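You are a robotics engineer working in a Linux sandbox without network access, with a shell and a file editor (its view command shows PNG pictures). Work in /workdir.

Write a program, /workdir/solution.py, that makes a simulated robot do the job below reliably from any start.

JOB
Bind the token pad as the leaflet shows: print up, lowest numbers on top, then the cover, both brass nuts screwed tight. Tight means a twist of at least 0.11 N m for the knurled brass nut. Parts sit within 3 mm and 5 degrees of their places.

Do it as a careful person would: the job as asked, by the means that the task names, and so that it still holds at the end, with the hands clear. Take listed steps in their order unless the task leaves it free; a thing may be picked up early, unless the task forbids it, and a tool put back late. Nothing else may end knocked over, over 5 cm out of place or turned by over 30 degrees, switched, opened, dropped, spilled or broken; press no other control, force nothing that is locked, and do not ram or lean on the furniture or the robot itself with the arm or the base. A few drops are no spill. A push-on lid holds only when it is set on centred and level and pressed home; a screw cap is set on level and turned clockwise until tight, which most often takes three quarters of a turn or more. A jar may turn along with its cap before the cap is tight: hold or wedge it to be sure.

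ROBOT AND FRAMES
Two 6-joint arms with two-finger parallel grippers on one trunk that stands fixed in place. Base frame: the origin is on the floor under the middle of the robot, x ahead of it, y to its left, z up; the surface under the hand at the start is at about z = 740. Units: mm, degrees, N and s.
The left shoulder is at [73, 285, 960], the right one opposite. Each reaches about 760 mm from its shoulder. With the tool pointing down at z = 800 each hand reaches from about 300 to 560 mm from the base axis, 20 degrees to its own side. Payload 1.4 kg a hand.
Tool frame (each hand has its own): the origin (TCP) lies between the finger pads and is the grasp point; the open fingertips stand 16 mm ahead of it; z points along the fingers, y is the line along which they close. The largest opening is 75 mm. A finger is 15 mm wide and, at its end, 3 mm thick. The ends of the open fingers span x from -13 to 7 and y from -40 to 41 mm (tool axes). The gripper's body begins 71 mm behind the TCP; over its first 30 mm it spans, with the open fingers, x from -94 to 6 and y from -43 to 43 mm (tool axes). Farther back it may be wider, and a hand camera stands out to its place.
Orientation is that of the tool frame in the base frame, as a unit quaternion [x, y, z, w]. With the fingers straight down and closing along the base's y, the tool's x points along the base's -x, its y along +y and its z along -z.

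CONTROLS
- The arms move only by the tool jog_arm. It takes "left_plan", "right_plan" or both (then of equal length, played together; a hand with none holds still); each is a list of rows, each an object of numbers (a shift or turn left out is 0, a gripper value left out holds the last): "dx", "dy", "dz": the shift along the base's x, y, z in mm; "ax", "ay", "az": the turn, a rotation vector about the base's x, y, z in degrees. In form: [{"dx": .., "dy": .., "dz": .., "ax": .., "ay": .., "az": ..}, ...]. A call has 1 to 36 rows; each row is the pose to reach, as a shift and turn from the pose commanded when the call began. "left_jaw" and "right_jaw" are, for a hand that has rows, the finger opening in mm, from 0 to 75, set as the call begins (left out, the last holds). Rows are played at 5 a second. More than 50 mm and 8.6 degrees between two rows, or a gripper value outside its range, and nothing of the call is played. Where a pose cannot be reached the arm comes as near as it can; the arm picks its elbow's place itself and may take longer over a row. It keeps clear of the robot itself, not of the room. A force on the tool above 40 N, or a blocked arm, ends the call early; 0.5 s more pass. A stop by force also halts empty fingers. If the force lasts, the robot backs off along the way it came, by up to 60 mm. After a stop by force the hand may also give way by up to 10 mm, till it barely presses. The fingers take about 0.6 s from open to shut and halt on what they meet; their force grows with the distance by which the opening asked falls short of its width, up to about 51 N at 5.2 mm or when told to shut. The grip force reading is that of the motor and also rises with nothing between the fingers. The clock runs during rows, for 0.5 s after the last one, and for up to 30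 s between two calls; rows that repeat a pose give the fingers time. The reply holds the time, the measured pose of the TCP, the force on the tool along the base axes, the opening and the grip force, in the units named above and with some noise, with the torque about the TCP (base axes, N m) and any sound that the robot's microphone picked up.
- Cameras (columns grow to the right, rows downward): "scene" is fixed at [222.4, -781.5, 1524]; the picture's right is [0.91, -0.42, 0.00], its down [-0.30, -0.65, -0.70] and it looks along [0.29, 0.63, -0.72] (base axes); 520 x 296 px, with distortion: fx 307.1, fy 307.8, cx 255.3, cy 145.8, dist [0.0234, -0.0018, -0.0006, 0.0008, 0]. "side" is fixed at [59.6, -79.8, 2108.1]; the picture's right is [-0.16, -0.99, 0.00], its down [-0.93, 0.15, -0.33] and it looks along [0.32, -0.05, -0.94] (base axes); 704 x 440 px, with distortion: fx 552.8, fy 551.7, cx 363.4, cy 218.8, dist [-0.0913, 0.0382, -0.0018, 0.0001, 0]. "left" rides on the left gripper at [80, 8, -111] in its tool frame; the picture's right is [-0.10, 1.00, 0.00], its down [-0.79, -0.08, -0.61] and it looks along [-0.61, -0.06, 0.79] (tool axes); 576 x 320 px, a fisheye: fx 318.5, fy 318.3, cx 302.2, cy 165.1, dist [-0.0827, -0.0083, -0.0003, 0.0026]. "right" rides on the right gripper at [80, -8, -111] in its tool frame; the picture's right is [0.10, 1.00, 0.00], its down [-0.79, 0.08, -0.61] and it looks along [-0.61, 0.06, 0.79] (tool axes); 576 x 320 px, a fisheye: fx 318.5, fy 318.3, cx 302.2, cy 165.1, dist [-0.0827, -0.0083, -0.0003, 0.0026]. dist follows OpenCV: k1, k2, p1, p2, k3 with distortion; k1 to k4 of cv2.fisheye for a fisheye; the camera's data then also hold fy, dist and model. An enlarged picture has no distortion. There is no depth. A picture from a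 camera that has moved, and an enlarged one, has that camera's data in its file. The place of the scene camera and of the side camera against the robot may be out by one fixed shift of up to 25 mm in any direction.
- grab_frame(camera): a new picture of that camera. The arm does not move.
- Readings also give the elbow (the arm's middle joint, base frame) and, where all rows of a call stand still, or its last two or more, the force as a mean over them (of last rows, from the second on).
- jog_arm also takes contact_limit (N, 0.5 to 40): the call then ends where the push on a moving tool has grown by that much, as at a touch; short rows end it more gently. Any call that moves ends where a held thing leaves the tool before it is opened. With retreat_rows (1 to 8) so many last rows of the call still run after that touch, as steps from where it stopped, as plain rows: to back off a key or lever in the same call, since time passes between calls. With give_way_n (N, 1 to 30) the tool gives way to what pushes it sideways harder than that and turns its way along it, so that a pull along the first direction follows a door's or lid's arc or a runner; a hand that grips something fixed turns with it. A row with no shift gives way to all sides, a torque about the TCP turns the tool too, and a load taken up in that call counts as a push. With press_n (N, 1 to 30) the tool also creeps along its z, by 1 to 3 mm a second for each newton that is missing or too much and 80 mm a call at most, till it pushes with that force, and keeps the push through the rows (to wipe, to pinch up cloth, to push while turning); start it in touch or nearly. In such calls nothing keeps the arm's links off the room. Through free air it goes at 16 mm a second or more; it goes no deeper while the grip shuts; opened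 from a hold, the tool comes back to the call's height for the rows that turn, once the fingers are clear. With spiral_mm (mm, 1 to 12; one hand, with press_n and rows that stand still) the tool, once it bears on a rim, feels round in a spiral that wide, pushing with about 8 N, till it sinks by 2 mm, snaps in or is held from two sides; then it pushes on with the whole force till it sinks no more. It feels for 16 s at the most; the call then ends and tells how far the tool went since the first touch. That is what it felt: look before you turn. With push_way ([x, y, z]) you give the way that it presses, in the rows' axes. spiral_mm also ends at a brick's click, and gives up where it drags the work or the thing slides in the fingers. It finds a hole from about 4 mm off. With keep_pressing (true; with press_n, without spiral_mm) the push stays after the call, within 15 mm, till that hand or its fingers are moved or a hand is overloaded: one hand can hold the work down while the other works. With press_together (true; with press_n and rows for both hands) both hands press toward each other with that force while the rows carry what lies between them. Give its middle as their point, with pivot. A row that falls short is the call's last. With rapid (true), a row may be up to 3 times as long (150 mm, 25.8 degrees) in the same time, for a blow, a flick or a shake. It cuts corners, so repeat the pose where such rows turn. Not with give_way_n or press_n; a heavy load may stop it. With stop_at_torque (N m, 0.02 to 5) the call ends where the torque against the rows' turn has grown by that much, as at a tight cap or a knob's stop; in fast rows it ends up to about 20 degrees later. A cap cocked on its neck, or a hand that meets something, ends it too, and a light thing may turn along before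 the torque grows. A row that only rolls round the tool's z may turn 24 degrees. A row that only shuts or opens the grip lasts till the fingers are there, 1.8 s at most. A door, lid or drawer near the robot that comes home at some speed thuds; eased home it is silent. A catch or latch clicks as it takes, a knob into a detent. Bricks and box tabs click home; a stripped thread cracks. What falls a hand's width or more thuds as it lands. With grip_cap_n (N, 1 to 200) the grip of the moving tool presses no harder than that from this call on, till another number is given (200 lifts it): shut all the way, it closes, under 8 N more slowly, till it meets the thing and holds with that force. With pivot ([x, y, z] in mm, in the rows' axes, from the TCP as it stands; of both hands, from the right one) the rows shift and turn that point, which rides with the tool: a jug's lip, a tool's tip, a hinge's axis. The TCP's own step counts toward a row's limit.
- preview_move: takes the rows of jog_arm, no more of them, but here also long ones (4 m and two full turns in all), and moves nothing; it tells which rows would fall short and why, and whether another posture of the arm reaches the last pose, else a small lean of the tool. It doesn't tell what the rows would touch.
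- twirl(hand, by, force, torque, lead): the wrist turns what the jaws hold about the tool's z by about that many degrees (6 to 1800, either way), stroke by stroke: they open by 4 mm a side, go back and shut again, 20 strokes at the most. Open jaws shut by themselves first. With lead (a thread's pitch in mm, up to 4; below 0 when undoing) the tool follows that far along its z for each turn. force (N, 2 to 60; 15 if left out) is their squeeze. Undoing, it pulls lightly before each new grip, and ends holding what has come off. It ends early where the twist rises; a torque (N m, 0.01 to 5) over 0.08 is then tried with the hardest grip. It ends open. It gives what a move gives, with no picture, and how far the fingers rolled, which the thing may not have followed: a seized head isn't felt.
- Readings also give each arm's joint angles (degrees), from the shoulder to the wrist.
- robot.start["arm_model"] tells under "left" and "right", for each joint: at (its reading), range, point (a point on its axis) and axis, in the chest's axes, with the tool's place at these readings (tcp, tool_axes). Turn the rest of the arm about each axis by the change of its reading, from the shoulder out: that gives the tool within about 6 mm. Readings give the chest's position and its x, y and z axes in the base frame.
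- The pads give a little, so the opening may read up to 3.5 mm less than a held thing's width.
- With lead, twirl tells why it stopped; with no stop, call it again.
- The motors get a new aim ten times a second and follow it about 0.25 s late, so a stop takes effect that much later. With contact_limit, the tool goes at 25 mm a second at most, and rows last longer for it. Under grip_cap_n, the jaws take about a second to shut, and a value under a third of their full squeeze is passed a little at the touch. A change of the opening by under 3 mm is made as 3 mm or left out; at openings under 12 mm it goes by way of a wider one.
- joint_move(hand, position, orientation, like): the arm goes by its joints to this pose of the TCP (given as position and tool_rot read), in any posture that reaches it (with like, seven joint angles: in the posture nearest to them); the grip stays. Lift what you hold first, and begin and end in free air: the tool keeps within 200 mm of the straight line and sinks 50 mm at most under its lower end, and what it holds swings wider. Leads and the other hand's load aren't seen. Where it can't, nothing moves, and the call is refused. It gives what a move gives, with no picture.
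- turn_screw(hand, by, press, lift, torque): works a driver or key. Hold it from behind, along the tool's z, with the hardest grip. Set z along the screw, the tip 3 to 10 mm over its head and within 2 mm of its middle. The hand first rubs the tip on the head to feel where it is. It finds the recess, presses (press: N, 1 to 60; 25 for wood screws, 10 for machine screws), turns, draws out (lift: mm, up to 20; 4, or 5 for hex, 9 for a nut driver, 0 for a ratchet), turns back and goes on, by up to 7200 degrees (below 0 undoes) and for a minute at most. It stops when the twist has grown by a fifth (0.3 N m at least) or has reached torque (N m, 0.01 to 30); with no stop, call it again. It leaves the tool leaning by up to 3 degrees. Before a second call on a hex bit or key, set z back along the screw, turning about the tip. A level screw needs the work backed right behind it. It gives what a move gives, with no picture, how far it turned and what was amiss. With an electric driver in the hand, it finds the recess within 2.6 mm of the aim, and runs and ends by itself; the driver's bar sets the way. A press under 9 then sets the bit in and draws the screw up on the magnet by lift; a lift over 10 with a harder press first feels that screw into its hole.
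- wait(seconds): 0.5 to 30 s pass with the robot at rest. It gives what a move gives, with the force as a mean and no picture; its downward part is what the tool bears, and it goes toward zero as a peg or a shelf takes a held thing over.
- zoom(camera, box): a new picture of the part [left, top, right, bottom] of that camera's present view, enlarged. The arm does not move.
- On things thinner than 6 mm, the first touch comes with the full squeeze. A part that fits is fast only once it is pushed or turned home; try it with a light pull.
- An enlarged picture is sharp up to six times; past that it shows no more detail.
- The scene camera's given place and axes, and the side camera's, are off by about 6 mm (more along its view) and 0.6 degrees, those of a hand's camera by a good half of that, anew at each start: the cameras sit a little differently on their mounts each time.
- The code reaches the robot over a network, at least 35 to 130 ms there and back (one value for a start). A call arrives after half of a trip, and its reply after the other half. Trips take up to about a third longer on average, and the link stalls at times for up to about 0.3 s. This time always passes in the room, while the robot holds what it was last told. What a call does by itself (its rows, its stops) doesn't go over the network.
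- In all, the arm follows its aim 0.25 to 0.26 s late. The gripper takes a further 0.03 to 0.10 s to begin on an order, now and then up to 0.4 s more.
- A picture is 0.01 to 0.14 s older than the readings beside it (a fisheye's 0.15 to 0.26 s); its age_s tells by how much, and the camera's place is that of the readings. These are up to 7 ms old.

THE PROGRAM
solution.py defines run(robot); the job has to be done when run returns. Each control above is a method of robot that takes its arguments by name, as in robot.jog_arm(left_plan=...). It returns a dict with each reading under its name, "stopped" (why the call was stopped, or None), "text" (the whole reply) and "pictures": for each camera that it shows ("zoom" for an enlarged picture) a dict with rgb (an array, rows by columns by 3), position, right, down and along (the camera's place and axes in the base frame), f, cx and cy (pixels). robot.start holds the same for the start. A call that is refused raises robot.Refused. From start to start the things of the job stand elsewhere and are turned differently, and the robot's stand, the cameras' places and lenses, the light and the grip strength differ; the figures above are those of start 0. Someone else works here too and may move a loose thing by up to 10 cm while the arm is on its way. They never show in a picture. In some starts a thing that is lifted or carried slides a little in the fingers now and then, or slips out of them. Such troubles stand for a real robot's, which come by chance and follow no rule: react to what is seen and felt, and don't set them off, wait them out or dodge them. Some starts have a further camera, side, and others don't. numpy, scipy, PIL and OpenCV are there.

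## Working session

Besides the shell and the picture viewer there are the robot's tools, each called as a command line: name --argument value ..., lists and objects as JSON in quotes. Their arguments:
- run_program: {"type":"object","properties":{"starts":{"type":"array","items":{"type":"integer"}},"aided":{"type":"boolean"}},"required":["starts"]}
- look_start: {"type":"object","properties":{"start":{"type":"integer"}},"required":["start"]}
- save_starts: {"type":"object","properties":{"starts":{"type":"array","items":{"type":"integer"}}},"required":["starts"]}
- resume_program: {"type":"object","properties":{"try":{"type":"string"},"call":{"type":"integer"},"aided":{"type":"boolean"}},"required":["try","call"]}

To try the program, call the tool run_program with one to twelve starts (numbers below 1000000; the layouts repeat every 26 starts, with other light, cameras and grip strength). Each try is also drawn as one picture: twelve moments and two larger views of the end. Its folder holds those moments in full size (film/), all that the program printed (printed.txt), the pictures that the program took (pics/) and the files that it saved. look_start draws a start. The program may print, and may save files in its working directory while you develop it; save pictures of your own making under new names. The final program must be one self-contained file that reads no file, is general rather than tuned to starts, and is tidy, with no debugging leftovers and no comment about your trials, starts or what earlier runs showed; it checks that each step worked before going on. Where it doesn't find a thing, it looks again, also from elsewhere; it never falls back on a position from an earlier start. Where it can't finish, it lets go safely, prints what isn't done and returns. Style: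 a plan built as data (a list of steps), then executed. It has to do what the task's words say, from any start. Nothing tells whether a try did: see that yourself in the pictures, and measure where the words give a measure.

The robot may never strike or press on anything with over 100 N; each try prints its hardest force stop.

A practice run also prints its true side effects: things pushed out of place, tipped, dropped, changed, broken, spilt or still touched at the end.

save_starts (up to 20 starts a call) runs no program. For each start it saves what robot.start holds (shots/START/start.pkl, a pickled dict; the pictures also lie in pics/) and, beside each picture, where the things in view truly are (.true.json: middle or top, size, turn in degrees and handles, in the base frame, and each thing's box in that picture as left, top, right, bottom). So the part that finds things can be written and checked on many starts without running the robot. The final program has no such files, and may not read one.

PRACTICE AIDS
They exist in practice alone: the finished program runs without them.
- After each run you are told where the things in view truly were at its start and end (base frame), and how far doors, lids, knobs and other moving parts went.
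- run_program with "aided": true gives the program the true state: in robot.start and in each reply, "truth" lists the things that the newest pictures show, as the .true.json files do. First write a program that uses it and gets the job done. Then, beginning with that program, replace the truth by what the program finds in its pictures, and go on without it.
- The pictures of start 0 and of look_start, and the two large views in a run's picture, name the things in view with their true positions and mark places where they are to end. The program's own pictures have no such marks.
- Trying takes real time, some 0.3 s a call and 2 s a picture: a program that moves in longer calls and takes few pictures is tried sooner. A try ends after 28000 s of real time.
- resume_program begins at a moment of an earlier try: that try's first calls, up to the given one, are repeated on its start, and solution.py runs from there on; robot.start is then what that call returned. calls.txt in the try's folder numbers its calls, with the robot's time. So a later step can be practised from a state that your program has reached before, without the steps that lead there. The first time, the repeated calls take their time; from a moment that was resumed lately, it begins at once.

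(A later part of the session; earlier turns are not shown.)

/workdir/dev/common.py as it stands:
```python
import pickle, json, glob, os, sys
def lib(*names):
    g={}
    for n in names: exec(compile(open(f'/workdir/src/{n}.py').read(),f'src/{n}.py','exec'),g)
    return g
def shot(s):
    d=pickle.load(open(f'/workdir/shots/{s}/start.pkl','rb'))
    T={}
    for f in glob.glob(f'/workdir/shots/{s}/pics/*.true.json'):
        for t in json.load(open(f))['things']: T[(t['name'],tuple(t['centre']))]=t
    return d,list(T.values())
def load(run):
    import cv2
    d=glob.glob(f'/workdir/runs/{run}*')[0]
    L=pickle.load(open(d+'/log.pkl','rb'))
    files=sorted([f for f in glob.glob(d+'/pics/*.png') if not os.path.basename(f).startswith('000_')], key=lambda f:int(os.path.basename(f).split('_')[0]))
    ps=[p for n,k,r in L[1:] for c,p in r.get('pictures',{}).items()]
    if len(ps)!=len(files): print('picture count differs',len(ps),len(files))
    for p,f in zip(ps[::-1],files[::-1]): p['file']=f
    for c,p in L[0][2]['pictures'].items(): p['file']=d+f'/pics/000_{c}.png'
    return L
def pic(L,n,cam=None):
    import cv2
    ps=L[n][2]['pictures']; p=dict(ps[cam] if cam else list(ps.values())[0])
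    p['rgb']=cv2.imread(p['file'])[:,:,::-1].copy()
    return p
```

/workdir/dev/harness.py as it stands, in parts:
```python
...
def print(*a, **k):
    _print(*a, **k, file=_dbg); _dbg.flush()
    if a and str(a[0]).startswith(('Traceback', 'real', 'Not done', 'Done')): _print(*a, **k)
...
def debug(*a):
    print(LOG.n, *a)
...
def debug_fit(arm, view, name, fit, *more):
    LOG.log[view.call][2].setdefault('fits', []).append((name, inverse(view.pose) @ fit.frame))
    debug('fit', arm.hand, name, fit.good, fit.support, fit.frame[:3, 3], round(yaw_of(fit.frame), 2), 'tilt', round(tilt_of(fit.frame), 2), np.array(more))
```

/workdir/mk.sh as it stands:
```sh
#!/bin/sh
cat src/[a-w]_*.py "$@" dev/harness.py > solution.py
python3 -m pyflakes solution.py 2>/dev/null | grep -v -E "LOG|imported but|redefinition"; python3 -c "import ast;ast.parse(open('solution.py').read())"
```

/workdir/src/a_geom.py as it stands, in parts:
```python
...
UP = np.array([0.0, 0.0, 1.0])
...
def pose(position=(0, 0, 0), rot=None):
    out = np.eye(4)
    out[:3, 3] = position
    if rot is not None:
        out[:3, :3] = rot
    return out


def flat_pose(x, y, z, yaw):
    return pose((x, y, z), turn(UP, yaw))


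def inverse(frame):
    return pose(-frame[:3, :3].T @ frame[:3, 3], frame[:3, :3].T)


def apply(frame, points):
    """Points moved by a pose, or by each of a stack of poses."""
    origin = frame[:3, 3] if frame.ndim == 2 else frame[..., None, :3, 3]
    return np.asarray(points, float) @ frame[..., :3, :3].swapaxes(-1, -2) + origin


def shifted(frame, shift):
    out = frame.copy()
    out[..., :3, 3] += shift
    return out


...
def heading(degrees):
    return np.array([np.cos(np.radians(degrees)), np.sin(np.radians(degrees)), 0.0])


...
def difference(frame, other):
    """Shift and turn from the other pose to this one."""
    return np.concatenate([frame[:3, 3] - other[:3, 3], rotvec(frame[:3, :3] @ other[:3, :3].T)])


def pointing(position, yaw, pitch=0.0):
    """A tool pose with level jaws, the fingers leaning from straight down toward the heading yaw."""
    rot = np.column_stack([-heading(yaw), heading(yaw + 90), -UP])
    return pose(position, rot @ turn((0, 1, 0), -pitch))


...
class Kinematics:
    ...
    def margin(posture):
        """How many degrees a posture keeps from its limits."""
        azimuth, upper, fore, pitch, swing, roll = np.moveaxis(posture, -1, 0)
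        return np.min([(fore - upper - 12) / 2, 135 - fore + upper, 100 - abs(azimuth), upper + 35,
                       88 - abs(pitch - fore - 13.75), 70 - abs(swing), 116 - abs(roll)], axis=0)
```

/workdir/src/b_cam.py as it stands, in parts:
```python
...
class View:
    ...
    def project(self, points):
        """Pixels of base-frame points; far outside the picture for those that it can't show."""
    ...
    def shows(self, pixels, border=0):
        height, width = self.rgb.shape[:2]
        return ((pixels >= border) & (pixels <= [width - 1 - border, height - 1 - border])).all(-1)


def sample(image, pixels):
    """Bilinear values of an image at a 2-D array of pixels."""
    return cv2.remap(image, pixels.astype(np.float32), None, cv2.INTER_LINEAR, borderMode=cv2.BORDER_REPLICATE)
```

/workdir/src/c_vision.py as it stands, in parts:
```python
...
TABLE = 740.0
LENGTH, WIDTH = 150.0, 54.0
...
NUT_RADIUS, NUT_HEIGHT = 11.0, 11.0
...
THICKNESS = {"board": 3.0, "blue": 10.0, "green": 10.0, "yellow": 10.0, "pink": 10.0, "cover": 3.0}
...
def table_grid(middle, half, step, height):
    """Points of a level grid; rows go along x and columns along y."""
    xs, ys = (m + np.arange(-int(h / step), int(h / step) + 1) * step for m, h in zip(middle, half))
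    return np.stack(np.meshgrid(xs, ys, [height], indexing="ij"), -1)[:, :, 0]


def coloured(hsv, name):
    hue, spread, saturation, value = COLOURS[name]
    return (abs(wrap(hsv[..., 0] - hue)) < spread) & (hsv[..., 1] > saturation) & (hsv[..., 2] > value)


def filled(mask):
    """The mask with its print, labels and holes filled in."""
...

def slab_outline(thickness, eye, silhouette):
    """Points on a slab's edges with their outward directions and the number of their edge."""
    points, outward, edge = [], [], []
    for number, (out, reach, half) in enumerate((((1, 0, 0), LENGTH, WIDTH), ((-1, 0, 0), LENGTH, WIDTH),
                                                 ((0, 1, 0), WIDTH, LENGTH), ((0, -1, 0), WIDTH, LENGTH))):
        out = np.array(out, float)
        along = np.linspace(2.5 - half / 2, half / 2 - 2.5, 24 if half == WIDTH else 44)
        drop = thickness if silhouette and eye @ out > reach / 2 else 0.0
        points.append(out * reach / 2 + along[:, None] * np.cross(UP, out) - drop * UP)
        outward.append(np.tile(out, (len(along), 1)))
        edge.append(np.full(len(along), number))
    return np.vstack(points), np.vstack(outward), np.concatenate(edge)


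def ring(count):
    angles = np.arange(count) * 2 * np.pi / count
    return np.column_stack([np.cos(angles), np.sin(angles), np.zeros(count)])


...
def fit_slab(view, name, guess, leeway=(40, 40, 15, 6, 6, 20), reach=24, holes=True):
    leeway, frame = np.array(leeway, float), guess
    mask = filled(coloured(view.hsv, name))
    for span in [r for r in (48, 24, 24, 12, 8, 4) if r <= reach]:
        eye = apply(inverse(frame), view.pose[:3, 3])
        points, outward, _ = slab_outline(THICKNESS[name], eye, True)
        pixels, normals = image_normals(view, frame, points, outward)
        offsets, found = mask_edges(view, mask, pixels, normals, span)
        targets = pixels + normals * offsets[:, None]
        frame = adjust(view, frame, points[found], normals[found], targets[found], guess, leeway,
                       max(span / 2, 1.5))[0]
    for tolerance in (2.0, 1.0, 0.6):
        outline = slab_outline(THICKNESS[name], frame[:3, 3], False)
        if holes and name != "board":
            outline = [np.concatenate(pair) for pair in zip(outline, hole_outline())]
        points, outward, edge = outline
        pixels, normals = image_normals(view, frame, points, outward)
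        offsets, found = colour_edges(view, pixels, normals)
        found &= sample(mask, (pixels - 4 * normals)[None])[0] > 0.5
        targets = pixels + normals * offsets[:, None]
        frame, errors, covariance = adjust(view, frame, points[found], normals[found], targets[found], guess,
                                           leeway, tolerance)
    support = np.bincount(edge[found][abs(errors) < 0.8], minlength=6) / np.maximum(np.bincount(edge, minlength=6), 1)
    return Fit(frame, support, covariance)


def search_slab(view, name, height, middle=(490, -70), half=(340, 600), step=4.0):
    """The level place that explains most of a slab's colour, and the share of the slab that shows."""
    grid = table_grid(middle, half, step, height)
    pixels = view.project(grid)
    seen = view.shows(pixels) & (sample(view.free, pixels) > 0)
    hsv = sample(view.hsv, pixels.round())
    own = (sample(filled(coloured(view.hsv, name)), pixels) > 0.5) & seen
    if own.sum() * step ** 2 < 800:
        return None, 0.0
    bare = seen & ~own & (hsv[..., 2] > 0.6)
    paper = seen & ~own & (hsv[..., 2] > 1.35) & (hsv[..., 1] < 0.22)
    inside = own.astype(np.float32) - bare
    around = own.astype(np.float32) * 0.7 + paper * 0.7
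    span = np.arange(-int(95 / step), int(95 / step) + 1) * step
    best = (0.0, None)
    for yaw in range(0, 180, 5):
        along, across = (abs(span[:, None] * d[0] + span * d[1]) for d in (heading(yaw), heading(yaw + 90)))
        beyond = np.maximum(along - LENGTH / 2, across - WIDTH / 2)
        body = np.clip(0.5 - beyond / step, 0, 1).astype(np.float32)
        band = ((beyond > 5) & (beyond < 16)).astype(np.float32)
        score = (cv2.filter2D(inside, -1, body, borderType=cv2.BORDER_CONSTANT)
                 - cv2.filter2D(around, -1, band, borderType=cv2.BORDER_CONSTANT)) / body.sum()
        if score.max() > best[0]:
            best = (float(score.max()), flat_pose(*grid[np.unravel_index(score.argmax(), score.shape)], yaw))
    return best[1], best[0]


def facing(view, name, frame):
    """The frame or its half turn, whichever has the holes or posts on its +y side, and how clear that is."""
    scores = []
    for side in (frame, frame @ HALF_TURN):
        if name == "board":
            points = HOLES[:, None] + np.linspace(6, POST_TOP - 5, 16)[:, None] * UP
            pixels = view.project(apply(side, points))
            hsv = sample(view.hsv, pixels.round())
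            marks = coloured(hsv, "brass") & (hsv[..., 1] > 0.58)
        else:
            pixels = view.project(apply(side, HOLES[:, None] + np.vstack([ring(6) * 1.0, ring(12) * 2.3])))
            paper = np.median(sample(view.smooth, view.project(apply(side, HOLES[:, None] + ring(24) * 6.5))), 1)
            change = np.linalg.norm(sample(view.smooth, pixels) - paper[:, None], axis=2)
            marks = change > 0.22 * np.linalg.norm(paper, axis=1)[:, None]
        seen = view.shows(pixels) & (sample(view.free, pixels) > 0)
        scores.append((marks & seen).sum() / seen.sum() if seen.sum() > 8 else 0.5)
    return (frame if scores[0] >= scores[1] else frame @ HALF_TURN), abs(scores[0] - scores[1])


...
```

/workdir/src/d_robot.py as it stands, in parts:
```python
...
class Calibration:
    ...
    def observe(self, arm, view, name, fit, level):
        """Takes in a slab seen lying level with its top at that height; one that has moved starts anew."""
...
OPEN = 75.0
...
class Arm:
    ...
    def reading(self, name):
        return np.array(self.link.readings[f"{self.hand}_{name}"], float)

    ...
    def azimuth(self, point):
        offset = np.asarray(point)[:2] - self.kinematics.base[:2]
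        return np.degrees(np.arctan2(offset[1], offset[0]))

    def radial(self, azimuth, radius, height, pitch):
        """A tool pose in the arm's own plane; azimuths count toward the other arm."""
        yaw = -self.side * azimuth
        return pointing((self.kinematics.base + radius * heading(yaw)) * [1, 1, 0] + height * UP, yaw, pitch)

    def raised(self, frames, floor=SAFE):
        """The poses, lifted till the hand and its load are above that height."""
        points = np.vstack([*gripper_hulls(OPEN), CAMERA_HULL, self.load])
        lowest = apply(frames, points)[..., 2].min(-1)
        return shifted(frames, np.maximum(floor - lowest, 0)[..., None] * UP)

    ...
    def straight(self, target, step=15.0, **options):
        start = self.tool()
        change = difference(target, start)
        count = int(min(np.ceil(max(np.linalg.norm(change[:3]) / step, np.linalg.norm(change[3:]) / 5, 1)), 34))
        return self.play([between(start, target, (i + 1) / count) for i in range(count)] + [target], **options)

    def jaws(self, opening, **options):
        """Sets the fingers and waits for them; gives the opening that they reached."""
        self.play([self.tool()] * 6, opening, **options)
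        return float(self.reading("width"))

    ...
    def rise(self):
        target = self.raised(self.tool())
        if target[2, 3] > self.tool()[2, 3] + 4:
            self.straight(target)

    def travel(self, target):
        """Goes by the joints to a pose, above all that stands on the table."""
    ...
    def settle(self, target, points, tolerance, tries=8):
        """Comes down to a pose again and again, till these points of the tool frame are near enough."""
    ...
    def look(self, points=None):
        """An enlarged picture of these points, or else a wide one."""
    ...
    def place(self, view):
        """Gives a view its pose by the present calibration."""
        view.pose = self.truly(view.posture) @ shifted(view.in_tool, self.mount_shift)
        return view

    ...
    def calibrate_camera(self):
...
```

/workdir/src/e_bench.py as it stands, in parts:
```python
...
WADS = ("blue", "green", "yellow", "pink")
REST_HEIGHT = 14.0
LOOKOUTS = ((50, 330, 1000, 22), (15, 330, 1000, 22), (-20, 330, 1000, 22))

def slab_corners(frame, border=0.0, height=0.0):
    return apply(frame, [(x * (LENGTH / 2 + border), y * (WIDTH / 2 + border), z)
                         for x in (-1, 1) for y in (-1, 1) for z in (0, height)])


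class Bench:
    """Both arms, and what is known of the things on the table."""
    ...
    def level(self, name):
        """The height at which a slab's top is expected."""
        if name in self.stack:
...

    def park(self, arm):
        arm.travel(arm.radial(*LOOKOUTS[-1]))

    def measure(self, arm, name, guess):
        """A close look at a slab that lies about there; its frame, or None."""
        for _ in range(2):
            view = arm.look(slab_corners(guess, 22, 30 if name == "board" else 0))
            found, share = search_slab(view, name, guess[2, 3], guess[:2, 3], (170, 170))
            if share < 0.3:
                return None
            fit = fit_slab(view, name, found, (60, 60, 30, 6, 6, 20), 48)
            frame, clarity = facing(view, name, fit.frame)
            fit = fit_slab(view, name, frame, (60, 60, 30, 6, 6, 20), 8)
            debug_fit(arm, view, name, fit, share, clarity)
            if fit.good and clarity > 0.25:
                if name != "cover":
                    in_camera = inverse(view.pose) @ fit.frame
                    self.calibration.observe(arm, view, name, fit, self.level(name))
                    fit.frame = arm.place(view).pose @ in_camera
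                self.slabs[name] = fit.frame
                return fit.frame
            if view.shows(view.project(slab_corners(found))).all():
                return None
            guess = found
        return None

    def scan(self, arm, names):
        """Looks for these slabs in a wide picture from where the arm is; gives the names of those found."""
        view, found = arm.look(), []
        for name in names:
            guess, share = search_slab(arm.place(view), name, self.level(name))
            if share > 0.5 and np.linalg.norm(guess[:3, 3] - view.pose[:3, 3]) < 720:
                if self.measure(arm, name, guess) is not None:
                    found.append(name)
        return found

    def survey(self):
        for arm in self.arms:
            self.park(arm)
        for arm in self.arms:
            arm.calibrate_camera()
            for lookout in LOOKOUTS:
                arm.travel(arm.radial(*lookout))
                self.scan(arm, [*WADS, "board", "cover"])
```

View /workdir/dev/t.png

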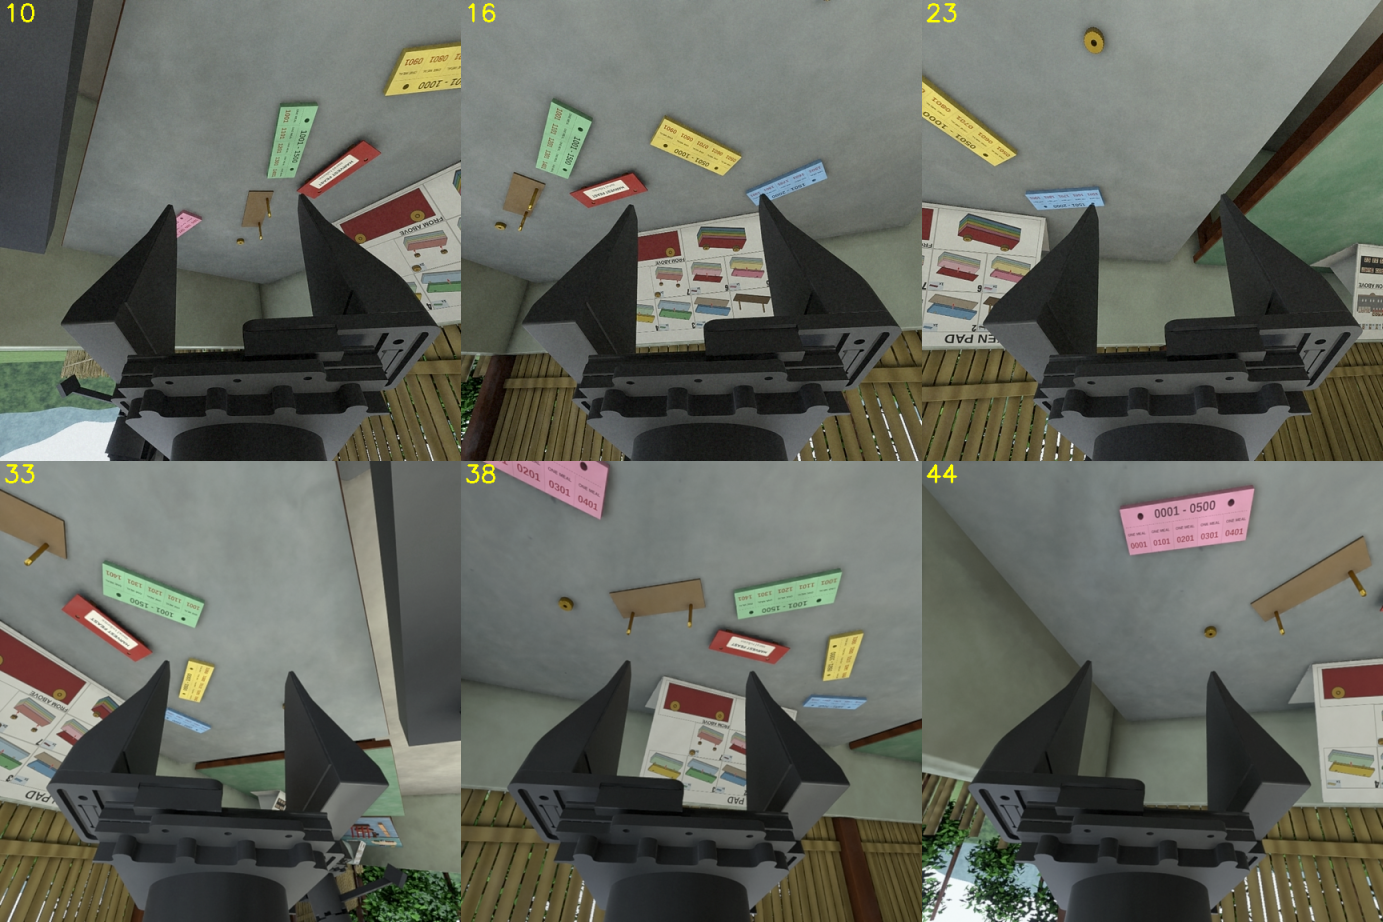

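```bash
cd /workdir && python3 - <<'E'
s=open('src/c_vision.py').read()
i=s.index('def search_slab'); j=s.index('def facing')
s=s[:i]+'''def search_slab(view, name, height, middle=(480, -50), half=(370, 640), step=4.0):
    """The level places that explain a slab's colour, best first, each with the share of the slab that shows."""
    grid = table_grid(middle, half, step, height)
    pixels = view.project(grid)
    seen = view.shows(pixels) & (sample(view.free, pixels) > 0)
    hsv = sample(view.hsv, pixels.round())
    own = (sample(slab_mask(view, name), pixels) > 0.5) & seen
    if own.sum() * step ** 2 < 1500:
        return []
    bare = seen & ~own & (hsv[..., 2] > 0.6) & (hsv[..., 2] < 1.35)
    paper = seen & ~own & (hsv[..., 2] > 1.35) & (hsv[..., 1] < 0.22)
    inside, around = own.astype(np.float32) - bare, 0.7 * (own | paper).astype(np.float32)
    span = np.arange(-int(95 / step), int(95 / step) + 1) * step
    yaws, scores = np.arange(0, 180, 5), []
    for yaw in yaws:
        along, across = (abs(span[:, None] * d[0] + span * d[1]) for d in (heading(yaw), heading(yaw + 90)))
        beyond = np.maximum(along - LENGTH / 2, across - WIDTH / 2)
        body = np.clip(0.5 - beyond / step, 0, 1).astype(np.float32)
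        band = ((beyond > 5) & (beyond < 16)).astype(np.float32)
        scores.append((cv2.filter2D(inside, -1, body, borderType=cv2.BORDER_CONSTANT)
                       - cv2.filter2D(around, -1, band, borderType=cv2.BORDER_CONSTANT)) / body.sum())
    best, score, places = np.argmax(scores, 0), np.max(scores, 0), []
    while len(places) < 3 and score.max() > 0.3:
        peak = np.unravel_index(score.argmax(), score.shape)
        places.append((flat_pose(*grid[peak], yaws[best[peak]]), float(score[peak])))
        score[np.linalg.norm(grid - grid[peak], axis=2) < 90] = 0
    return places


def silhouette(view, points):
    """The mask of a convex body with these corner points."""
    mask = np.zeros(view.free.shape, np.uint8)
    cv2.fillConvexPoly(mask, cv2.convexHull(view.project(points).round().astype(np.int32)), 1)
    return mask > 0


def nut_points(frame, border=0.0):
    return apply(frame, np.vstack([(NUT_RADIUS + border) * ring(24) - drop * UP for drop in (0, NUT_HEIGHT)]))


def search_nuts(view):
    """The frames (middle of the top) of brass blobs that have a nut's shape and stand on the table."""
    mask = filled(coloured(view.hsv, "brass") & (view.free > 0)).astype(np.uint8)
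    count, labels, stats, centres = cv2.connectedComponentsWithStats(mask)
    nuts = []
    for label in range(1, count):
        ray = view.pose[:3, :3] @ np.append((centres[label] - view.centre) / view.focal, 1)
        if stats[label, cv2.CC_STAT_AREA] < 30 or ray[2] > -0.15:
            continue
        middle = view.pose[:3, 3] + ray * (TABLE + NUT_HEIGHT / 2 - view.pose[2, 3]) / ray[2]
        frame = pose(middle + NUT_HEIGHT / 2 * UP)
        blob, body = labels == label, silhouette(view, nut_points(frame))
        around = view.hsv[silhouette(view, nut_points(frame, 9)) & ~silhouette(view, nut_points(frame, 3))]
        if (blob & body).sum() > 0.55 * (blob | body).sum() and 200 < middle[0] < 790 and abs(middle[1]) < 680:
            if np.mean((around[:, 1] < 0.3) & (around[:, 2] < 1.45)) > 0.55:
                nuts.append(frame)
    return nuts


'''+s[j:]
s=s.replace('''def slab_outline(''','''def slab_mask(view, name):
    return filled(coloured(view.hsv, name))


def slab_outline(''')
s=s.replace("    mask = filled(coloured(view.hsv, name))\n    for span","    mask = slab_mask(view, name)\n    for span")
open('src/c_vision.py','w').write(s)

s=open('src/e_bench.py').read()
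i=s.index('    def measure(self')
s=s[:i]+'''    def measure(self, arm, name, guess):
        """A close look at a slab that lies about there; its frame, or None."""
        for _ in range(2):
            view = arm.look(slab_corners(guess, 22, 30 if name == "board" else 0))
            places = search_slab(view, name, guess[2, 3], guess[:2, 3], (170, 170))
            if not places:
                return None
            guess = min((place for place, _ in places), key=lambda place: distance(place, guess))
            fit = fit_slab(view, name, guess, (60, 60, 30, 6, 6, 20), 48)
            frame, clarity = facing(view, name, fit.frame)
            fit = fit_slab(view, name, frame, (60, 60, 30, 6, 6, 20), 8)
            debug_fit(arm, view, name, fit, places[0][1], clarity)
            if fit.good and clarity > 0.25:
                if name != "cover":
                    in_camera = inverse(view.pose) @ fit.frame
                    self.calibration.observe(arm, view, name, fit, self.level(name))
                    fit.frame = arm.place(view).pose @ in_camera
                self.slabs[name] = fit.frame
                return fit.frame
            if view.shows(view.project(slab_corners(guess))).all():
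                break
        return None

    def scan(self, arm, names):
        """Looks for these slabs and for nuts in a wide picture from where the arm is; gives the slabs found."""
        view, found = arm.look(), []
        for name in names:
            for guess, share in search_slab(arm.place(view), name, self.level(name)):
                near = distance(guess, view.pose) < 620 and guess[0, 3] < 790
                if share > 0.5 and near and self.measure(arm, name, guess) is not None:
                    found.append(name)
                    break
        for nut in search_nuts(arm.place(view)):
            debug('nut', nut[:3, 3])
            if distance(nut, view.pose) < 620:
                self.nuts = [other for other in self.nuts if distance(other, nut) > 21] + [nut]
        return found

    def survey(self):
        for arm in self.arms:
            self.park(arm)
        for arm in self.arms:
            arm.calibrate_camera()
            for lookout in LOOKOUTS:
                arm.travel(arm.radial(*lookout))
                self.scan(arm, [*WADS, "board", "cover"])
'''
s=s.replace("LOOKOUTS = ((50, 330, 1000, 22), (15, 330, 1000, 22), (-20, 330, 1000, 22))","LOOKOUTS = ((0, 270, 990, -5), (55, 270, 990, 0), (45, 340, 1000, 22), (15, 340, 1000, 22), (-20, 330, 1000, 22))")
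open('src/e_bench.py','w').write(s)
s=open('src/a_geom.py').read()
s=s.replace('''def pointing(''','''def distance(frame, other):
    return np.linalg.norm(frame[..., :3, 3] - other[..., :3, 3], axis=-1)


def pointing(''')
open('src/a_geom.py','w').write(s)
E
cat > dev/x_common.py <<'E'

def grasp_pose(offset, yaw, pitch, depth):
    tool = pointing((0, 0, 0), yaw, pitch)
    lowest = apply(tool, [(7, 0, 16), (-8, 0, 16)])[:, 2].min()
    contact = apply(tool, (7 * np.clip(pitch / 45, -1, 1) - 0.5, 0, 16))
    return shifted(tool, [offset - contact[0], -contact[1], -depth - lowest])
def say(a,tag=''):
    debug(tag, a.tool()[:3,3], 'F',a.reading('wrist_force'),'M',a.reading('moment'),'w',a.reading('width'),a.reading('grip_force'))
def best(arms,F,depth,offs=(0,),yaws=(0,180),ps=(0,10,20,30,38,45)):
    c=[(abs(p)+abs(o)*.3,a,grasp_pose(o,y,p,depth),(o,y,p)) for a in arms for o in offs for y in yaws for p in ps]
    c=[x for x in c if x[1].margin(F@x[2])>4]
    x=min(c,key=lambda x:x[0]); debug('grasp',x[1].hand,x[3]); return x[1],x[2]
def inhand(a,name,guess):
    F=a.tool()@guess
    v=a.look(slab_corners(F,10)); fit=fit_slab(v,name,F,(30,10,15,8,12,8),24); debug_fit(a,v,name,fit)
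    rel=inverse(a.tool())@fit.frame; debug('inhand',difference(inverse(guess)@rel,np.eye(4)))
    return rel
def pick(b,a,name,g,force=20):
    a.travel(a.raised(b.slabs[name]@g)); F=b.measure(a,name,b.slabs[name])
    a.straight(shifted(F@g,16*UP)); F=b.measure(a,name,F)
    a.settle(shifted(F@g,14*UP),[[0,0,16]],1.0); say(a,'pre')
    a.straight(F@g,step=5); say(a,'down'); debug('miss',difference(a.tool(),F@g))
    inhand(a,name,inverse(g))
    a.jaws(0,grip_cap_n=force); say(a,'shut')
    a.load=apply(inverse(g),slab_corners(np.eye(4),0,-THICKNESS[name]))
    a.straight(shifted(a.tool(),20*UP),step=5); a.rise(); say(a,'up')
    return inhand(a,name,inverse(g))
def put(b,a,name,rel,F):
    T=F@inverse(rel)
    a.travel(a.raised(T)); a.straight(shifted(T,12*UP)); a.straight(shifted(T,0.5*UP),step=4); say(a,'put')
    a.jaws(OPEN); a.load=np.zeros((0,3)); a.rise(); b.measure(a,name,F)
E
cat > dev/e6.py <<'E'

def run(robot):
    b=Bench(robot); b.survey(); L,R=b.arms
    for n in b.nuts: print('Done nut',n[:3,3])
    # nut close-ups
    for n in b.nuts:
        a=min(b.arms,key=lambda a:np.linalg.norm(n[:2,3]-a.kinematics.base[:2]))
        _,g=best([a],n,8,yaws=(a.azimuth(n[:3,3]),),ps=(0,10,20,30,38,45,50))
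        a.travel(a.raised(n@g)); a.look(nut_points(n,6)); a.straight(shifted(n@g,16*UP)); a.look(nut_points(n,6)); b.park(a)
    # board by its edges
    a,g=best(b.arms,b.slabs['board'],4.0)
    rel=pick(b,a,'board',g); put(b,a,'board',rel,b.slabs['board'])
    b.park(a)
    # a wad over the posts
    a,g=best([a],b.slabs['green'],7.5); home=b.slabs['green']
    rel=pick(b,a,'green',g)
    over=b.slabs['board']@pose((0,0,52+10+4))
    for fl in (np.eye(4),):
        T=over@inverse(rel)
        if a.margin(T)<2: debug('cannot'); break
        for dy,dz in ((-22,14),(-22,0),(-16,0),(0,0)):
            T=over@pose((0,dy,dz))@inverse(rel)
            (a.travel if dz else a.straight)(T); a.look(slab_corners(over,5))
    put(b,a,'green',rel,home); b.park(a)
    # the cover
    a,g=best(b.arms,b.slabs['cover'],7,offs=(-60,-40,0,40,60),yaws=(0,180,15,-15,165,195,28,-28,152,208))
    rel=pick(b,a,'cover',g)
    put(b,a,'cover',rel,b.slabs['cover'])
E
./mk.sh dev/x_common.py dev/e6.py
```

```text
(no output)
```

run_program --starts '[0,6,3]'

```text
start 0: the program ran to its end; ended at 201 s after 145 calls; force stops 0; side effects: vr pad cover is still touched; picture: runs/010_start0/film.png
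truly, at the start (base frame, mm): back board middle [492.0, -178.0, 767.0], turned -77.0 degrees; blue token wad middle [608.0, 23.0, 745.0], turned -124.0 degrees; green token wad middle [321.0, -291.0, 745.0], turned 174.0 degrees; yellow token wad middle [329.0, -61.0, 745.0], turned 60.0 degrees; pink token wad middle [480.0, -463.0, 745.0], turned -11.0 degrees; red pad cover middle [601.0, -179.0, 755.0], turned -84.0 degrees; knurled brass nut middle [648.0, 178.0, 745.0], turned -53.0 degrees; knurled brass nut middle [663.0, -483.0, 745.0], turned 33.0 degrees; cover rest middle [601.0, -179.0, 747.0], turned -84.0 degrees
truly, at the end (base frame, mm): back board middle [494.0, -178.0, 767.0], turned -77.0 degrees; blue token wad middle [608.0, 23.0, 745.0], turned -124.0 degrees; green token wad middle [316.0, -291.0, 745.0], turned 171.0 degrees; yellow token wad middle [329.0, -61.0, 745.0], turned 60.0 degrees; pink token wad middle [480.0, -463.0, 745.0], turned -11.0 degrees; red pad cover middle [591.0, -178.0, 853.0], turned -94.0 degrees; knurled brass nut middle [648.0, 178.0, 745.0], turned -53.0 degrees; knurled brass nut middle [663.0, -483.0, 745.0], turned 33.0 degrees; cover rest middle [601.0, -179.0, 747.0], turned -85.0 degrees; leaflet middle [816.0, -121.0, 873.0], turned -94.0 degrees
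Done nut [622.71 182.97 751.  ]
Done nut [659.25 177.74 751.  ]
Done nut [ 669.4  -485.48  751.  ]
Traceback (most recent call last):
  File "solution.py", line 924, in run
    _run(L)
    ~~~~^^^
  File "solution.py", line 894, in run
    put(b,a,'cover',rel,b.slabs['cover'])
    ~~~^^^^^^^^^^^^^^^^^^^^^^^^^^^^^^^^^^
  File "solution.py", line 865, in put
    a.travel(a.raised(T)); a.straight(shifted(T,12*UP)); a.straight(shifted(T,0.5*UP),step=4); say(a,'put')
    ~~~~~~~~^^^^^^^^^^^^^
  File "solution.py", line 684, in travel
    stopped = any(self.play(frames[i:i + 36]) for i in range(0, len(frames), 36))
  File "solution.py", line 684, in <genexpr>
    stopped = any(self.play(frames[i:i + 36]) for i in range(0, len(frames), 36))
                  ~~~~~~~~~^^^^^^^^^^^^^^^^^^
  File "solution.py", line 643, in play
    reply = self.link.call("jog_arm", **{f"{self.hand}_plan": rows}, **options)
  File "solution.py", line 559, in call
    raise Trouble(f"{control} was refused: {refusal}") from None
<run_path>.Trouble: jog_arm was refused: row 8 steps farther than a row can; nothing moved

real 175 calls 145

start 6: the program ran to its end; ended at 189 s after 125 calls; force stops 0; side effects: none; picture: runs/010_start6/film.png
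truly, at the start (base frame, mm): back board middle [480.0, -13.0, 767.0], turned 172.0 degrees; blue token wad middle [525.0, 298.0, 745.0], turned -128.0 degrees; green token wad middle [345.0, -125.0, 745.0], turned -98.0 degrees; yellow token wad middle [348.0, 117.0, 745.0], turned -135.0 degrees; pink token wad middle [599.0, -290.0, 745.0], turned -52.0 degrees; red pad cover middle [634.0, 21.0, 755.0], turned -103.0 degrees; knurled brass nut middle [570.0, 187.0, 745.0], turned -154.0 degrees; knurled brass nut middle [509.0, -147.0, 745.0], turned 101.0 degrees
truly, at the end (base frame, mm): back board middle [477.0, -44.0, 767.0], turned 172.0 degrees; blue token wad middle [525.0, 298.0, 745.0], turned -128.0 degrees; green token wad middle [363.0, -126.0, 745.0], turned -97.0 degrees; yellow token wad middle [348.0, 117.0, 745.0], turned -135.0 degrees; pink token wad middle [599.0, -290.0, 745.0], turned -52.0 degrees; red pad cover middle [634.0, 21.0, 755.0], turned -103.0 degrees; knurled brass nut middle [570.0, 187.0, 745.0], turned -154.0 degrees; knurled brass nut middle [509.0, -147.0, 745.0], turned 101.0 degrees; cover rest middle [634.0, 21.0, 747.0], turned -103.0 degrees; leaflet middle [797.0, 17.0, 873.0], turned -89.0 degrees
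Done nut [ 502.58 -148.35  751.  ]
Done nut [562.46 185.18 751.  ]
Traceback (most recent call last):
  File "solution.py", line 924, in run
    _run(L)
    ~~~~^^^
  File "solution.py", line 893, in run
    rel=pick(b,a,'cover',g)
  File "solution.py", line 856, in pick
    a.settle(shifted(F@g,14*UP),[[0,0,16]],1.0); say(a,'pre')
    ~~~~~~~~^^^^^^^^^^^^^^^^^^^^^^^^^^^^^^^^^^^
  File "solution.py", line 696, in settle
    self.play([near, near, between(near, aim, 0.5), between(near, aim, 0.85), aim, aim])
    ~~~~~~~~~^^^^^^^^^^^^^^^^^^^^^^^^^^^^^^^^^^^^^^^^^^^^^^^^^^^^^^^^^^^^^^^^^^^^^^^^^^^
  File "solution.py", line 643, in play
    reply = self.link.call("jog_arm", **{f"{self.hand}_plan": rows}, **options)
  File "solution.py", line 559, in call
    raise Trouble(f"{control} was refused: {refusal}") from None
<run_path>.Trouble: jog_arm was refused: row 1 steps farther than a row can; nothing moved

real 148 calls 125

start 3: the program ran to its end; ended at 122 s after 96 calls; force stops 0; side effects: vr pad back is still touched; picture: runs/010_start3/film.png
truly, at the start (base frame, mm): back board middle [437.0, -53.0, 767.0], turned 28.0 degrees; blue token wad middle [600.0, 133.0, 745.0], turned 114.0 degrees; green token wad middle [434.0, -371.0, 745.0], turned -137.0 degrees; yellow token wad middle [424.0, 179.0, 745.0], turned 168.0 degrees; pink token wad middle [593.0, -268.0, 745.0], turned 118.0 degrees; red pad cover middle [582.0, -77.0, 755.0], turned -104.0 degrees; knurled brass nut middle [504.0, 326.0, 745.0], turned 44.0 degrees; knurled brass nut middle [368.0, -251.0, 745.0], turned -129.0 degrees
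truly, at the end (base frame, mm): back board middle [426.0, -44.0, 853.0], turned 28.0 degrees; blue token wad middle [600.0, 133.0, 745.0], turned 114.0 degrees; green token wad middle [434.0, -371.0, 745.0], turned -137.0 degrees; yellow token wad middle [424.0, 179.0, 745.0], turned 168.0 degrees; pink token wad middle [593.0, -268.0, 745.0], turned 118.0 degrees; red pad cover middle [582.0, -77.0, 755.0], turned -104.0 degrees; knurled brass nut middle [504.0, 326.0, 745.0], turned 44.0 degrees; knurled brass nut middle [368.0, -251.0, 745.0], turned -129.0 degrees; cover rest middle [582.0, -77.0, 747.0], turned -104.0 degrees; leaflet middle [803.0, -114.0, 873.0], turned -94.0 degrees
Done nut [497.18 332.02 751.  ]
Done nut [ 370.9  -247.61  751.  ]
Traceback (most recent call last):
  File "solution.py", line 924, in run
    _run(L)
    ~~~~^^^
  File "solution.py", line 878, in run
    rel=pick(b,a,'board',g); put(b,a,'board',rel,b.slabs['board'])
                             ~~~^^^^^^^^^^^^^^^^^^^^^^^^^^^^^^^^^^
  File "solution.py", line 865, in put
    a.travel(a.raised(T)); a.straight(shifted(T,12*UP)); a.straight(shifted(T,0.5*UP),step=4); say(a,'put')
    ~~~~~~~~^^^^^^^^^^^^^
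  File "solution.py", line 689, in travel
    raise Trouble(f"the {self.hand} hand doesn't get to where it should")
<run_path>.Trouble: the left hand doesn't get to where it should

real 114 calls 96
```

```bash
cd /workdir && awk '$1>=84' runs/010_start0/dbg.txt | grep -v -E "^ |Trace|cal " | cut -c1-175; echo; awk '$1>=84' runs/010_start3/dbg.txt | grep -v -E "^ |Trace|cal " | cut -c1-400 | tail -14
```

```text
Done nut [622.71 182.97 751.  ]
Done nut [659.25 177.74 751.  ]
Done nut [ 669.4  -485.48  751.  ]
84 fit right board True [0.88 0.96 0.89 1.   0.   0.  ] [ 498.84 -179.18  742.78] -77.42 tilt 0.49 [0.91 0.97]
85 settle [1.04 0.91 0.62]
86 settle [-0.55 -0.39  0.54]
86 pre [ 498.14 -179.13  769.44] F [-1.2 -0.2  1.1] M [ 0.    0.   -0.02] w 75.0 0.0
87 down [ 497.16 -178.67  756.08] F [-2.4 -1.5  1.4] M [ 0.07 -0.1  -0.07] w 74.8 0.0
87 miss [-1.55  0.01  1.17  0.12  0.45  0.2 ]
88 fit right board True [0.88 1.   0.95 0.95 0.   0.  ] [ 498.24 -178.55  742.6 ] -77.31 tilt 0.23 []
88 inhand [-0.34  1.28 -1.46  0.81 -0.36 -0.09]
89 shut [ 500.33 -178.37  755.4 ] F [-1.3 -0.1  1.3] M [-0.01 -0.02 -0.03] w 53.2 19.8
91 up [ 494.89 -179.5   829.01] F [ 0.3  0.2 -2.2] M [-0.02 -0.04 -0.02] w 53.2 19.3
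92 fit right board True [0.88 0.96 0.66 0.68 0.   0.  ] [ 494.93 -179.24  816.69] -77.38 tilt 1.85 []
92 inhand [-0.69  0.45 -0.32 -0.2  -0.08 -0.16]
95 put [ 500.64 -179.28  755.59] F [-1.8 -0.2  0. ] M [-0.01 -0.05  0.  ] w 53.2 18.9
98 fit right board True [0.88 0.96 0.93 1.   0.   0.  ] [ 500.75 -178.75  743.15] -77.2 tilt 0.29 [0.9 1. ]
100 grasp right (0, 180, 0)
102 fit right green True [1. 1. 1. 1. 1. 1.] [ 327.1  -291.5   749.58] 173.88 tilt 0.01 [0.97 0.67]
104 fit right green True [1.   0.96 1.   1.   1.   1.  ] [ 326.54 -290.71  749.67] 174.06 tilt 0.11 [0.96 0.67]
105 settle [ 0.97  0.26 -1.19]
106 settle [-0.25 -0.41 -0.03]
106 pre [ 325.87 -291.05  772.29] F [0.7 0.1 1.3] M [-0.04 -0.02  0.  ] w 75.0 0.0
107 down [ 324.61 -290.97  757.99] F [-1.3  0.3  0.7] M [-0.03  0.   -0.02] w 75.0 0.0
107 miss [-1.49 -0.32 -0.33  0.22  0.16 -0.21]
108 fit right green True [1.   0.96 1.   1.   1.   1.  ] [ 326.33 -291.22  750.08] 173.86 tilt 0.18 []
108 inhand [-1.26  0.08  0.6   0.27  0.15  0.01]
109 shut [ 324.92 -291.38  757.18] F [-0.6 -0.5 -0.3] M [0.01 0.03 0.01] w 53.5 19.6
111 up [ 323.24 -290.58  830.28] F [-3.2 -0.5 -1.9] M [ 0.   -0.06  0.03] w 53.5 19.5
112 fit right green True [1.   0.92 0.59 0.68 1.   1.  ] [ 324.94 -290.7   823.36] 173.83 tilt 0.4 []
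112 inhand [-1.27 -0.06  1.61  0.2   0.26 -0.02]
124 put [ 320.95 -291.37  758.5 ] F [-0.3  1.   0.1] M [-0.02  0.03  0.02] w 53.5 19.7
127 fit right green True [1. 1. 1. 1. 1. 1.] [ 321.81 -290.55  750.15] 171.33 tilt 0.13 [0.96 0.67]
128 grasp right (0, 165, 30)
130 fit right cover True [1. 1. 1. 1. 1. 1.] [ 607.47 -179.79  755.9 ] -84.63 tilt 0.32 [0.95 1.  ]
132 fit right cover True [1.   1.   1.   1.   0.81 1.  ] [ 606.82 -179.24  755.77] -84.58 tilt 0.34 [0.96 1.  ]
133 settle [-1.25  1.36 -2.93]
134 settle [ 1.03 -0.76 -1.76]
135 settle [ 0.5  -0.3  -2.22]
136 settle [-1.86  0.01 -3.3 ]
137 settle [0.65 0.05 3.14]
138 settle [-0.7   0.24  0.24]
138 pre [ 605.39 -183.37  780.35] F [-1.  -0.2 -0.1] M [-0.03  0.    0.  ] w 74.5 0.0
139 down [ 607.21 -183.62  766.67] F [-2.2  0.2 -0.2] M [ 0.    0.03 -0.02] w 74.5 0.1
139 miss [ 1.12  0.01  0.56  0.12 -0.31  0.06]
140 fit right cover True [0.96 0.96 1.   1.   1.   0.75] [ 606.98 -179.85  755.68] -84.61 tilt 0.37 []
140 inhand [ 0.56 -1.07 -0.65 -0.36 -0.06 -0.08]
141 shut [ 606.33 -183.61  765.13] F [-1.9 -1.   0.3] M [ 0.02 -0.02  0.01] w 54.6 19.5
143 up [ 594.07 -187.33  861.76] F [-0.6  0.6 -1.5] M [-0.02 -0.03  0.02] w 54.6 19.2
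144 fit right cover True [0.62 1.   0.77 0.68 0.94 1.  ] [ 595.08 -179.05  852.83] -94.65 tilt 0.45 []
144 inhand [ -3.81   0.68   1.35  -0.18  -0.45 -10.12]
REFUSED 145 jog_arm row 8 steps farther than a row can; nothing moved
<run_path>.Trouble: jog_arm was refused: row 8 steps farther than a row can; nothing moved
real 175 calls 145

93 travel miss [-7.22  6.45 26.89 -0.2  -0.2   0.13]
94 travel miss [-3.37  3.03 16.43 -0.48 -0.49 -0.08]
95 travel miss [-10.7    7.41  14.3    0.82   0.87  -0.13]
96 SHORT 03]
right_width: 75.0
right_grip_force: 0.1
right_joint angles: [-19.6, 3.8, 0.0, 95.9, 60.0, 90.5, -1.3]
right_elbow: [95.0, -312.1, 1222.9]
left joints allow a turn about the tool's z of: [0.0, -50.0]
chest position: [0.1, 0.2, 960.0]
chest axes: [[1.0, 0.0, 0.0], [0.0, 1.0, 0.0], [0.0, 0.0, 1.0]]
96 travel miss [-10.71   7.41  14.39   0.79   0.98  -0.13]
<run_path>.Trouble: the left hand doesn't get to where it should
real 114 calls 96
```

```bash
cd /workdir && tail -22 runs/010_start6/dbg.txt | grep -v -E "^ |Trace|cal " | cut -c1-175; grep -E "fit.*(board|green)|put |shut|up " runs/010_start6/dbg.txt | tail -16 | cut -c1-150; cd dev; python3 - <<'E'
from common import *
L=load('010_start3')
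for n in range(86,97):
    a,k,r=L[n]
    if a=='jog_arm': print(n,len(k['left_plan']),r['left_position'],r['left_joint angles'],k['left_plan'][-1],[x for x in r if 'reach' in x or 'allow' in x])
print(L[96][2]['text'][:600])
L=load('010_start0')
for n in range(131,140):
    a,k,r=L[n]
    if a=='jog_arm': print(n,len(k['right_plan']),r['right_position'],r['right_joint angles'],list(k['right_plan'][-1].values()),[x for x in r if 'reach' in x or 'allow' in x])
E
```

```text
122 fit left cover True [1.   1.   1.   0.98 1.   0.81] [638.11  24.95 759.62] -102.72 tilt 0.9 [0.99 1.  ]
124 fit left cover True [1.   0.96 1.   0.95 1.   1.  ] [646.49  27.72 762.41] -102.45 tilt 1.16 [0.99 1.  ]
REFUSED 125 jog_arm row 1 steps farther than a row can; nothing moved
<run_path>.Trouble: jog_arm was refused: row 1 steps farther than a row can; nothing moved

real 148 calls 125
76 fit left board True [1.   0.83 0.82 1.   0.   0.  ] [480.3  -14.9  745.68] 171.91 tilt 0.88 [0.95 1.  ]
78 fit left board True [1.   0.88 0.82 0.95 0.   0.  ] [475.04 -12.97 738.69] 171.95 tilt 0.34 [0.87 1.  ]
82 fit left board True [1.   0.88 0.75 0.84 0.   0.  ] [473.44 -16.03 743.68] 171.83 tilt 0.07 []
83 shut [474.52 -16.71 757.22] F [-8.2  5.8  4.9] M [-0.1  -0.06 -0.03] w 53.3 15.7
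85 up [475.09 -12.44 836.73] F [-1.2  0.4 -1.4] M [-0.04 -0.05 -0.01] w 53.3 16.1
86 fit left board True [1.   0.83 0.64 0.64 0.   0.  ] [474.38 -12.44 823.39] 172.64 tilt 1.35 []
89 put [476.87 -15.98 761.51] F [ 2.6 -2.9  3.1] M [ 0.01 -0.04  0.03] w 0.0 0.2
92 fit left board True [1.   0.96 0.7  1.   0.   0.  ] [472.12 -46.22 745.14] 171.54 tilt 0.19 [0.95 1.  ]
96 fit left green True [1. 1. 1. 1. 1. 1.] [ 336.57 -127.9   750.32] -97.52 tilt 0.61 [0.95 0.67]
98 fit left green True [0.96 1.   1.   1.   1.   1.  ] [ 336.22 -125.85  749.89] -97.51 tilt 0.47 [0.94 0.64]
107 fit left green True [0.92 1.   1.   1.   1.   1.  ] [ 336.42 -126.27  750.41] -97.48 tilt 0.45 []
108 shut [ 336.34 -124.11  757.92] F [ 2.4 -3.5  0.3] M [-0.01  0.   -0.04] w 53.6 16.5
110 up [ 335.11 -124.16  832.59] F [-5.7 10.2 -1.5] M [-0.04 -0.05 -0.02] w 53.6 16.0
111 fit left green True [0.96 1.   0.7  0.61 1.   1.  ] [ 333.95 -126.44  825.74] -97.31 tilt 0.16 []
115 put [ 338.3  -123.91  766.45] F [-1.6  3.2  3.5] M [0.02 0.04 0.  ] w 0.0 0.1
118 fit left green True [1.   1.   0.66 1.   1.   1.  ] [ 357.03 -126.69  750.77] -96.79 tilt 0.3 [0.95 0.64]
86 6 [435.1, -61.2, 775.3] [38.6, 75.2, 0.0, 31.7, 71.0, 87.2, 66.8] {'dx': 0.861, 'dy': -0.805, 'dz': 2.492, 'ax': -0.083, 'ay': -0.154, 'az': -0.057} ["left joints allow a turn about the tool's z of"]
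87 4 [435.8, -61.7, 763.1] [38.5, 75.7, 0.0, 33.4, 68.6, 87.1, 66.8] {'dx': -0.187, 'dy': 0.558, 'dz': -14.32, 'ax': 0.026, 'ay': 0.024, 'az': 0.008} ["left joints allow a turn about the tool's z of"]
89 6 [436.3, -61.4, 762.8] [38.5, 75.4, 0.0, 34.0, 68.2, 87.3, 66.9] {'dx': -0.002, 'dy': 0.002, 'dz': 0.0, 'ax': 0.0, 'ay': 0.0, 'az': 0.0} ["left joints allow a turn about the tool's z of"]
90 5 [433.9, -59.4, 775.4] [38.6, 75.1, 0.0, 31.9, 71.4, 87.4, 67.0] {'dx': 0.038, 'dy': 0.281, 'dz': 19.968, 'ax': 0.003, 'ay': 0.001, 'az': 0.0} ["left joints allow a turn about the tool's z of"]
91 6 [438.7, -62.1, 853.1] [38.5, 73.9, 0.0, 16.4, 84.9, 87.4, 66.8] {'dx': -6.858, 'dy': 6.412, 'dz': 82.694, 'ax': -0.009, 'ay': -0.018, 'az': 0.0} ["left joints allow a turn about the tool's z of"]
93 7 [429.2, -52.7, 863.3] [38.3, 69.3, 0.0, 23.2, 84.7, 87.5, 66.7] {'dx': -7.593, 'dy': 6.783, 'dz': -0.041, 'ax': 1.553, 'ay': 1.826, 'az': -0.099} ["left joints allow a turn about the tool's z of"]
94 7 [433.1, -56.3, 853.0] [38.4, 72.1, 0.0, 20.1, 84.7, 87.5, 66.6] {'dx': 1.907, 'dy': -2.617, 'dz': -10.241, 'ax': 0.19, 'ay': 0.181, 'az': -0.137} ["left joints allow a turn about the tool's z of"]
95 7 [425.6, -51.9, 850.5] [38.6, 70.7, 0.0, 23.5, 84.7, 87.6, 66.7] {'dx': -1.993, 'dy': 0.983, 'dz': 0.059, 'ax': 0.468, 'ay': 0.494, 'az': 0.077} ["left joints allow a turn about the tool's z of"]
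96 7 [425.6, -51.9, 850.6] [38.6, 70.7, 0.0, 23.5, 84.7, 87.6, 66.7] {'dx': 5.507, 'dy': -3.417, 'dz': 2.559, 'ax': -0.839, 'ay': -0.897, 'az': 0.143} ['left hand out of reach, approached as far as the arm can', "left joints allow a turn about the tool's z of"]
time: 122.5
left_position: [425.6, -51.9, 850.6]
left_tool_rot: [-0.243, 0.97, -0.021, -0.011]
left_wrist_force: [0.2, -0.4, -0.8]
left_moment: [-0.14, -0.12, 0.0]
left_width: 53.2
left_grip_force: 18.8
left_joint angles: [38.6, 70.7, 0.0, 23.5, 84.7, 87.6, 66.7]
left_elbow: [270.1, 132.1, 1046.9]
left hand out of reach, approached as far as the arm can: row 1 (row 1: joint 4 at its end (1 is at the shoulder); short by 13.0 mm and 1.0 degrees)
right_position: [370.9, -413.5, 1000.8]
right_tool_rot: [0.157, 0.972, -0.036, 0.173]
right_wrist_force: [-0.5, -0.2, 1.7]
right_moment: [0.0, 0.01, -0.
131 5 [600.4, -185.4, 790.8] [7.5, 74.1, 0.0, 30.3, 65.8, 61.5, -67.9] [3.92, 0.896, -50.408, 0.549, 0.639, 0.099] ["right joints allow a turn about the tool's z of"]
133 6 [597.4, -182.9, 777.1] [7.7, 79.6, 0.0, 22.3, 70.2, 61.3, -67.7] [-1.905, 1.148, -10.935, 0.099, 0.965, -0.04] ["right joints allow a turn about the tool's z of"]
134 6 [599.5, -185.0, 778.1] [7.5, 76.0, 0.0, 29.2, 65.6, 61.3, -67.7] [1.095, -1.352, 2.765, 0.069, -1.025, -0.16] ["right joints allow a turn about the tool's z of"]
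135 6 [599.0, -184.6, 777.6] [7.4, 75.9, 0.0, 29.5, 65.5, 61.1, -67.8] [-0.603, 0.449, 1.059, 0.007, 0.062, 0.037] ["right joints allow a turn about the tool's z of"]
136 6 [596.7, -184.2, 776.6] [7.6, 75.3, 0.0, 30.9, 65.0, 61.5, -67.5] [-0.303, 0.209, 1.359, -0.15, 0.043, -0.019] ["right joints allow a turn about the tool's z of"]
137 6 [599.1, -184.2, 783.0] [7.5, 75.8, 0.0, 28.6, 66.5, 61.3, -67.7] [1.077, -0.031, 1.959, 0.079, -0.16, 0.081] ["right joints allow a turn about the tool's z of"]
138 6 [597.8, -184.0, 780.1] [7.6, 75.4, 0.0, 30.0, 65.6, 61.4, -67.8] [-0.363, -0.031, -1.881, 0.007, 0.062, 0.037] ["right joints allow a turn about the tool's z of"]
139 4 [599.7, -184.2, 766.4] [7.5, 76.3, 0.0, 31.3, 63.1, 61.2, -67.9] [0.768, -0.213, -14.235, 0.083, 0.058, -0.114] ["right joints allow a turn about the tool's z of"]
```

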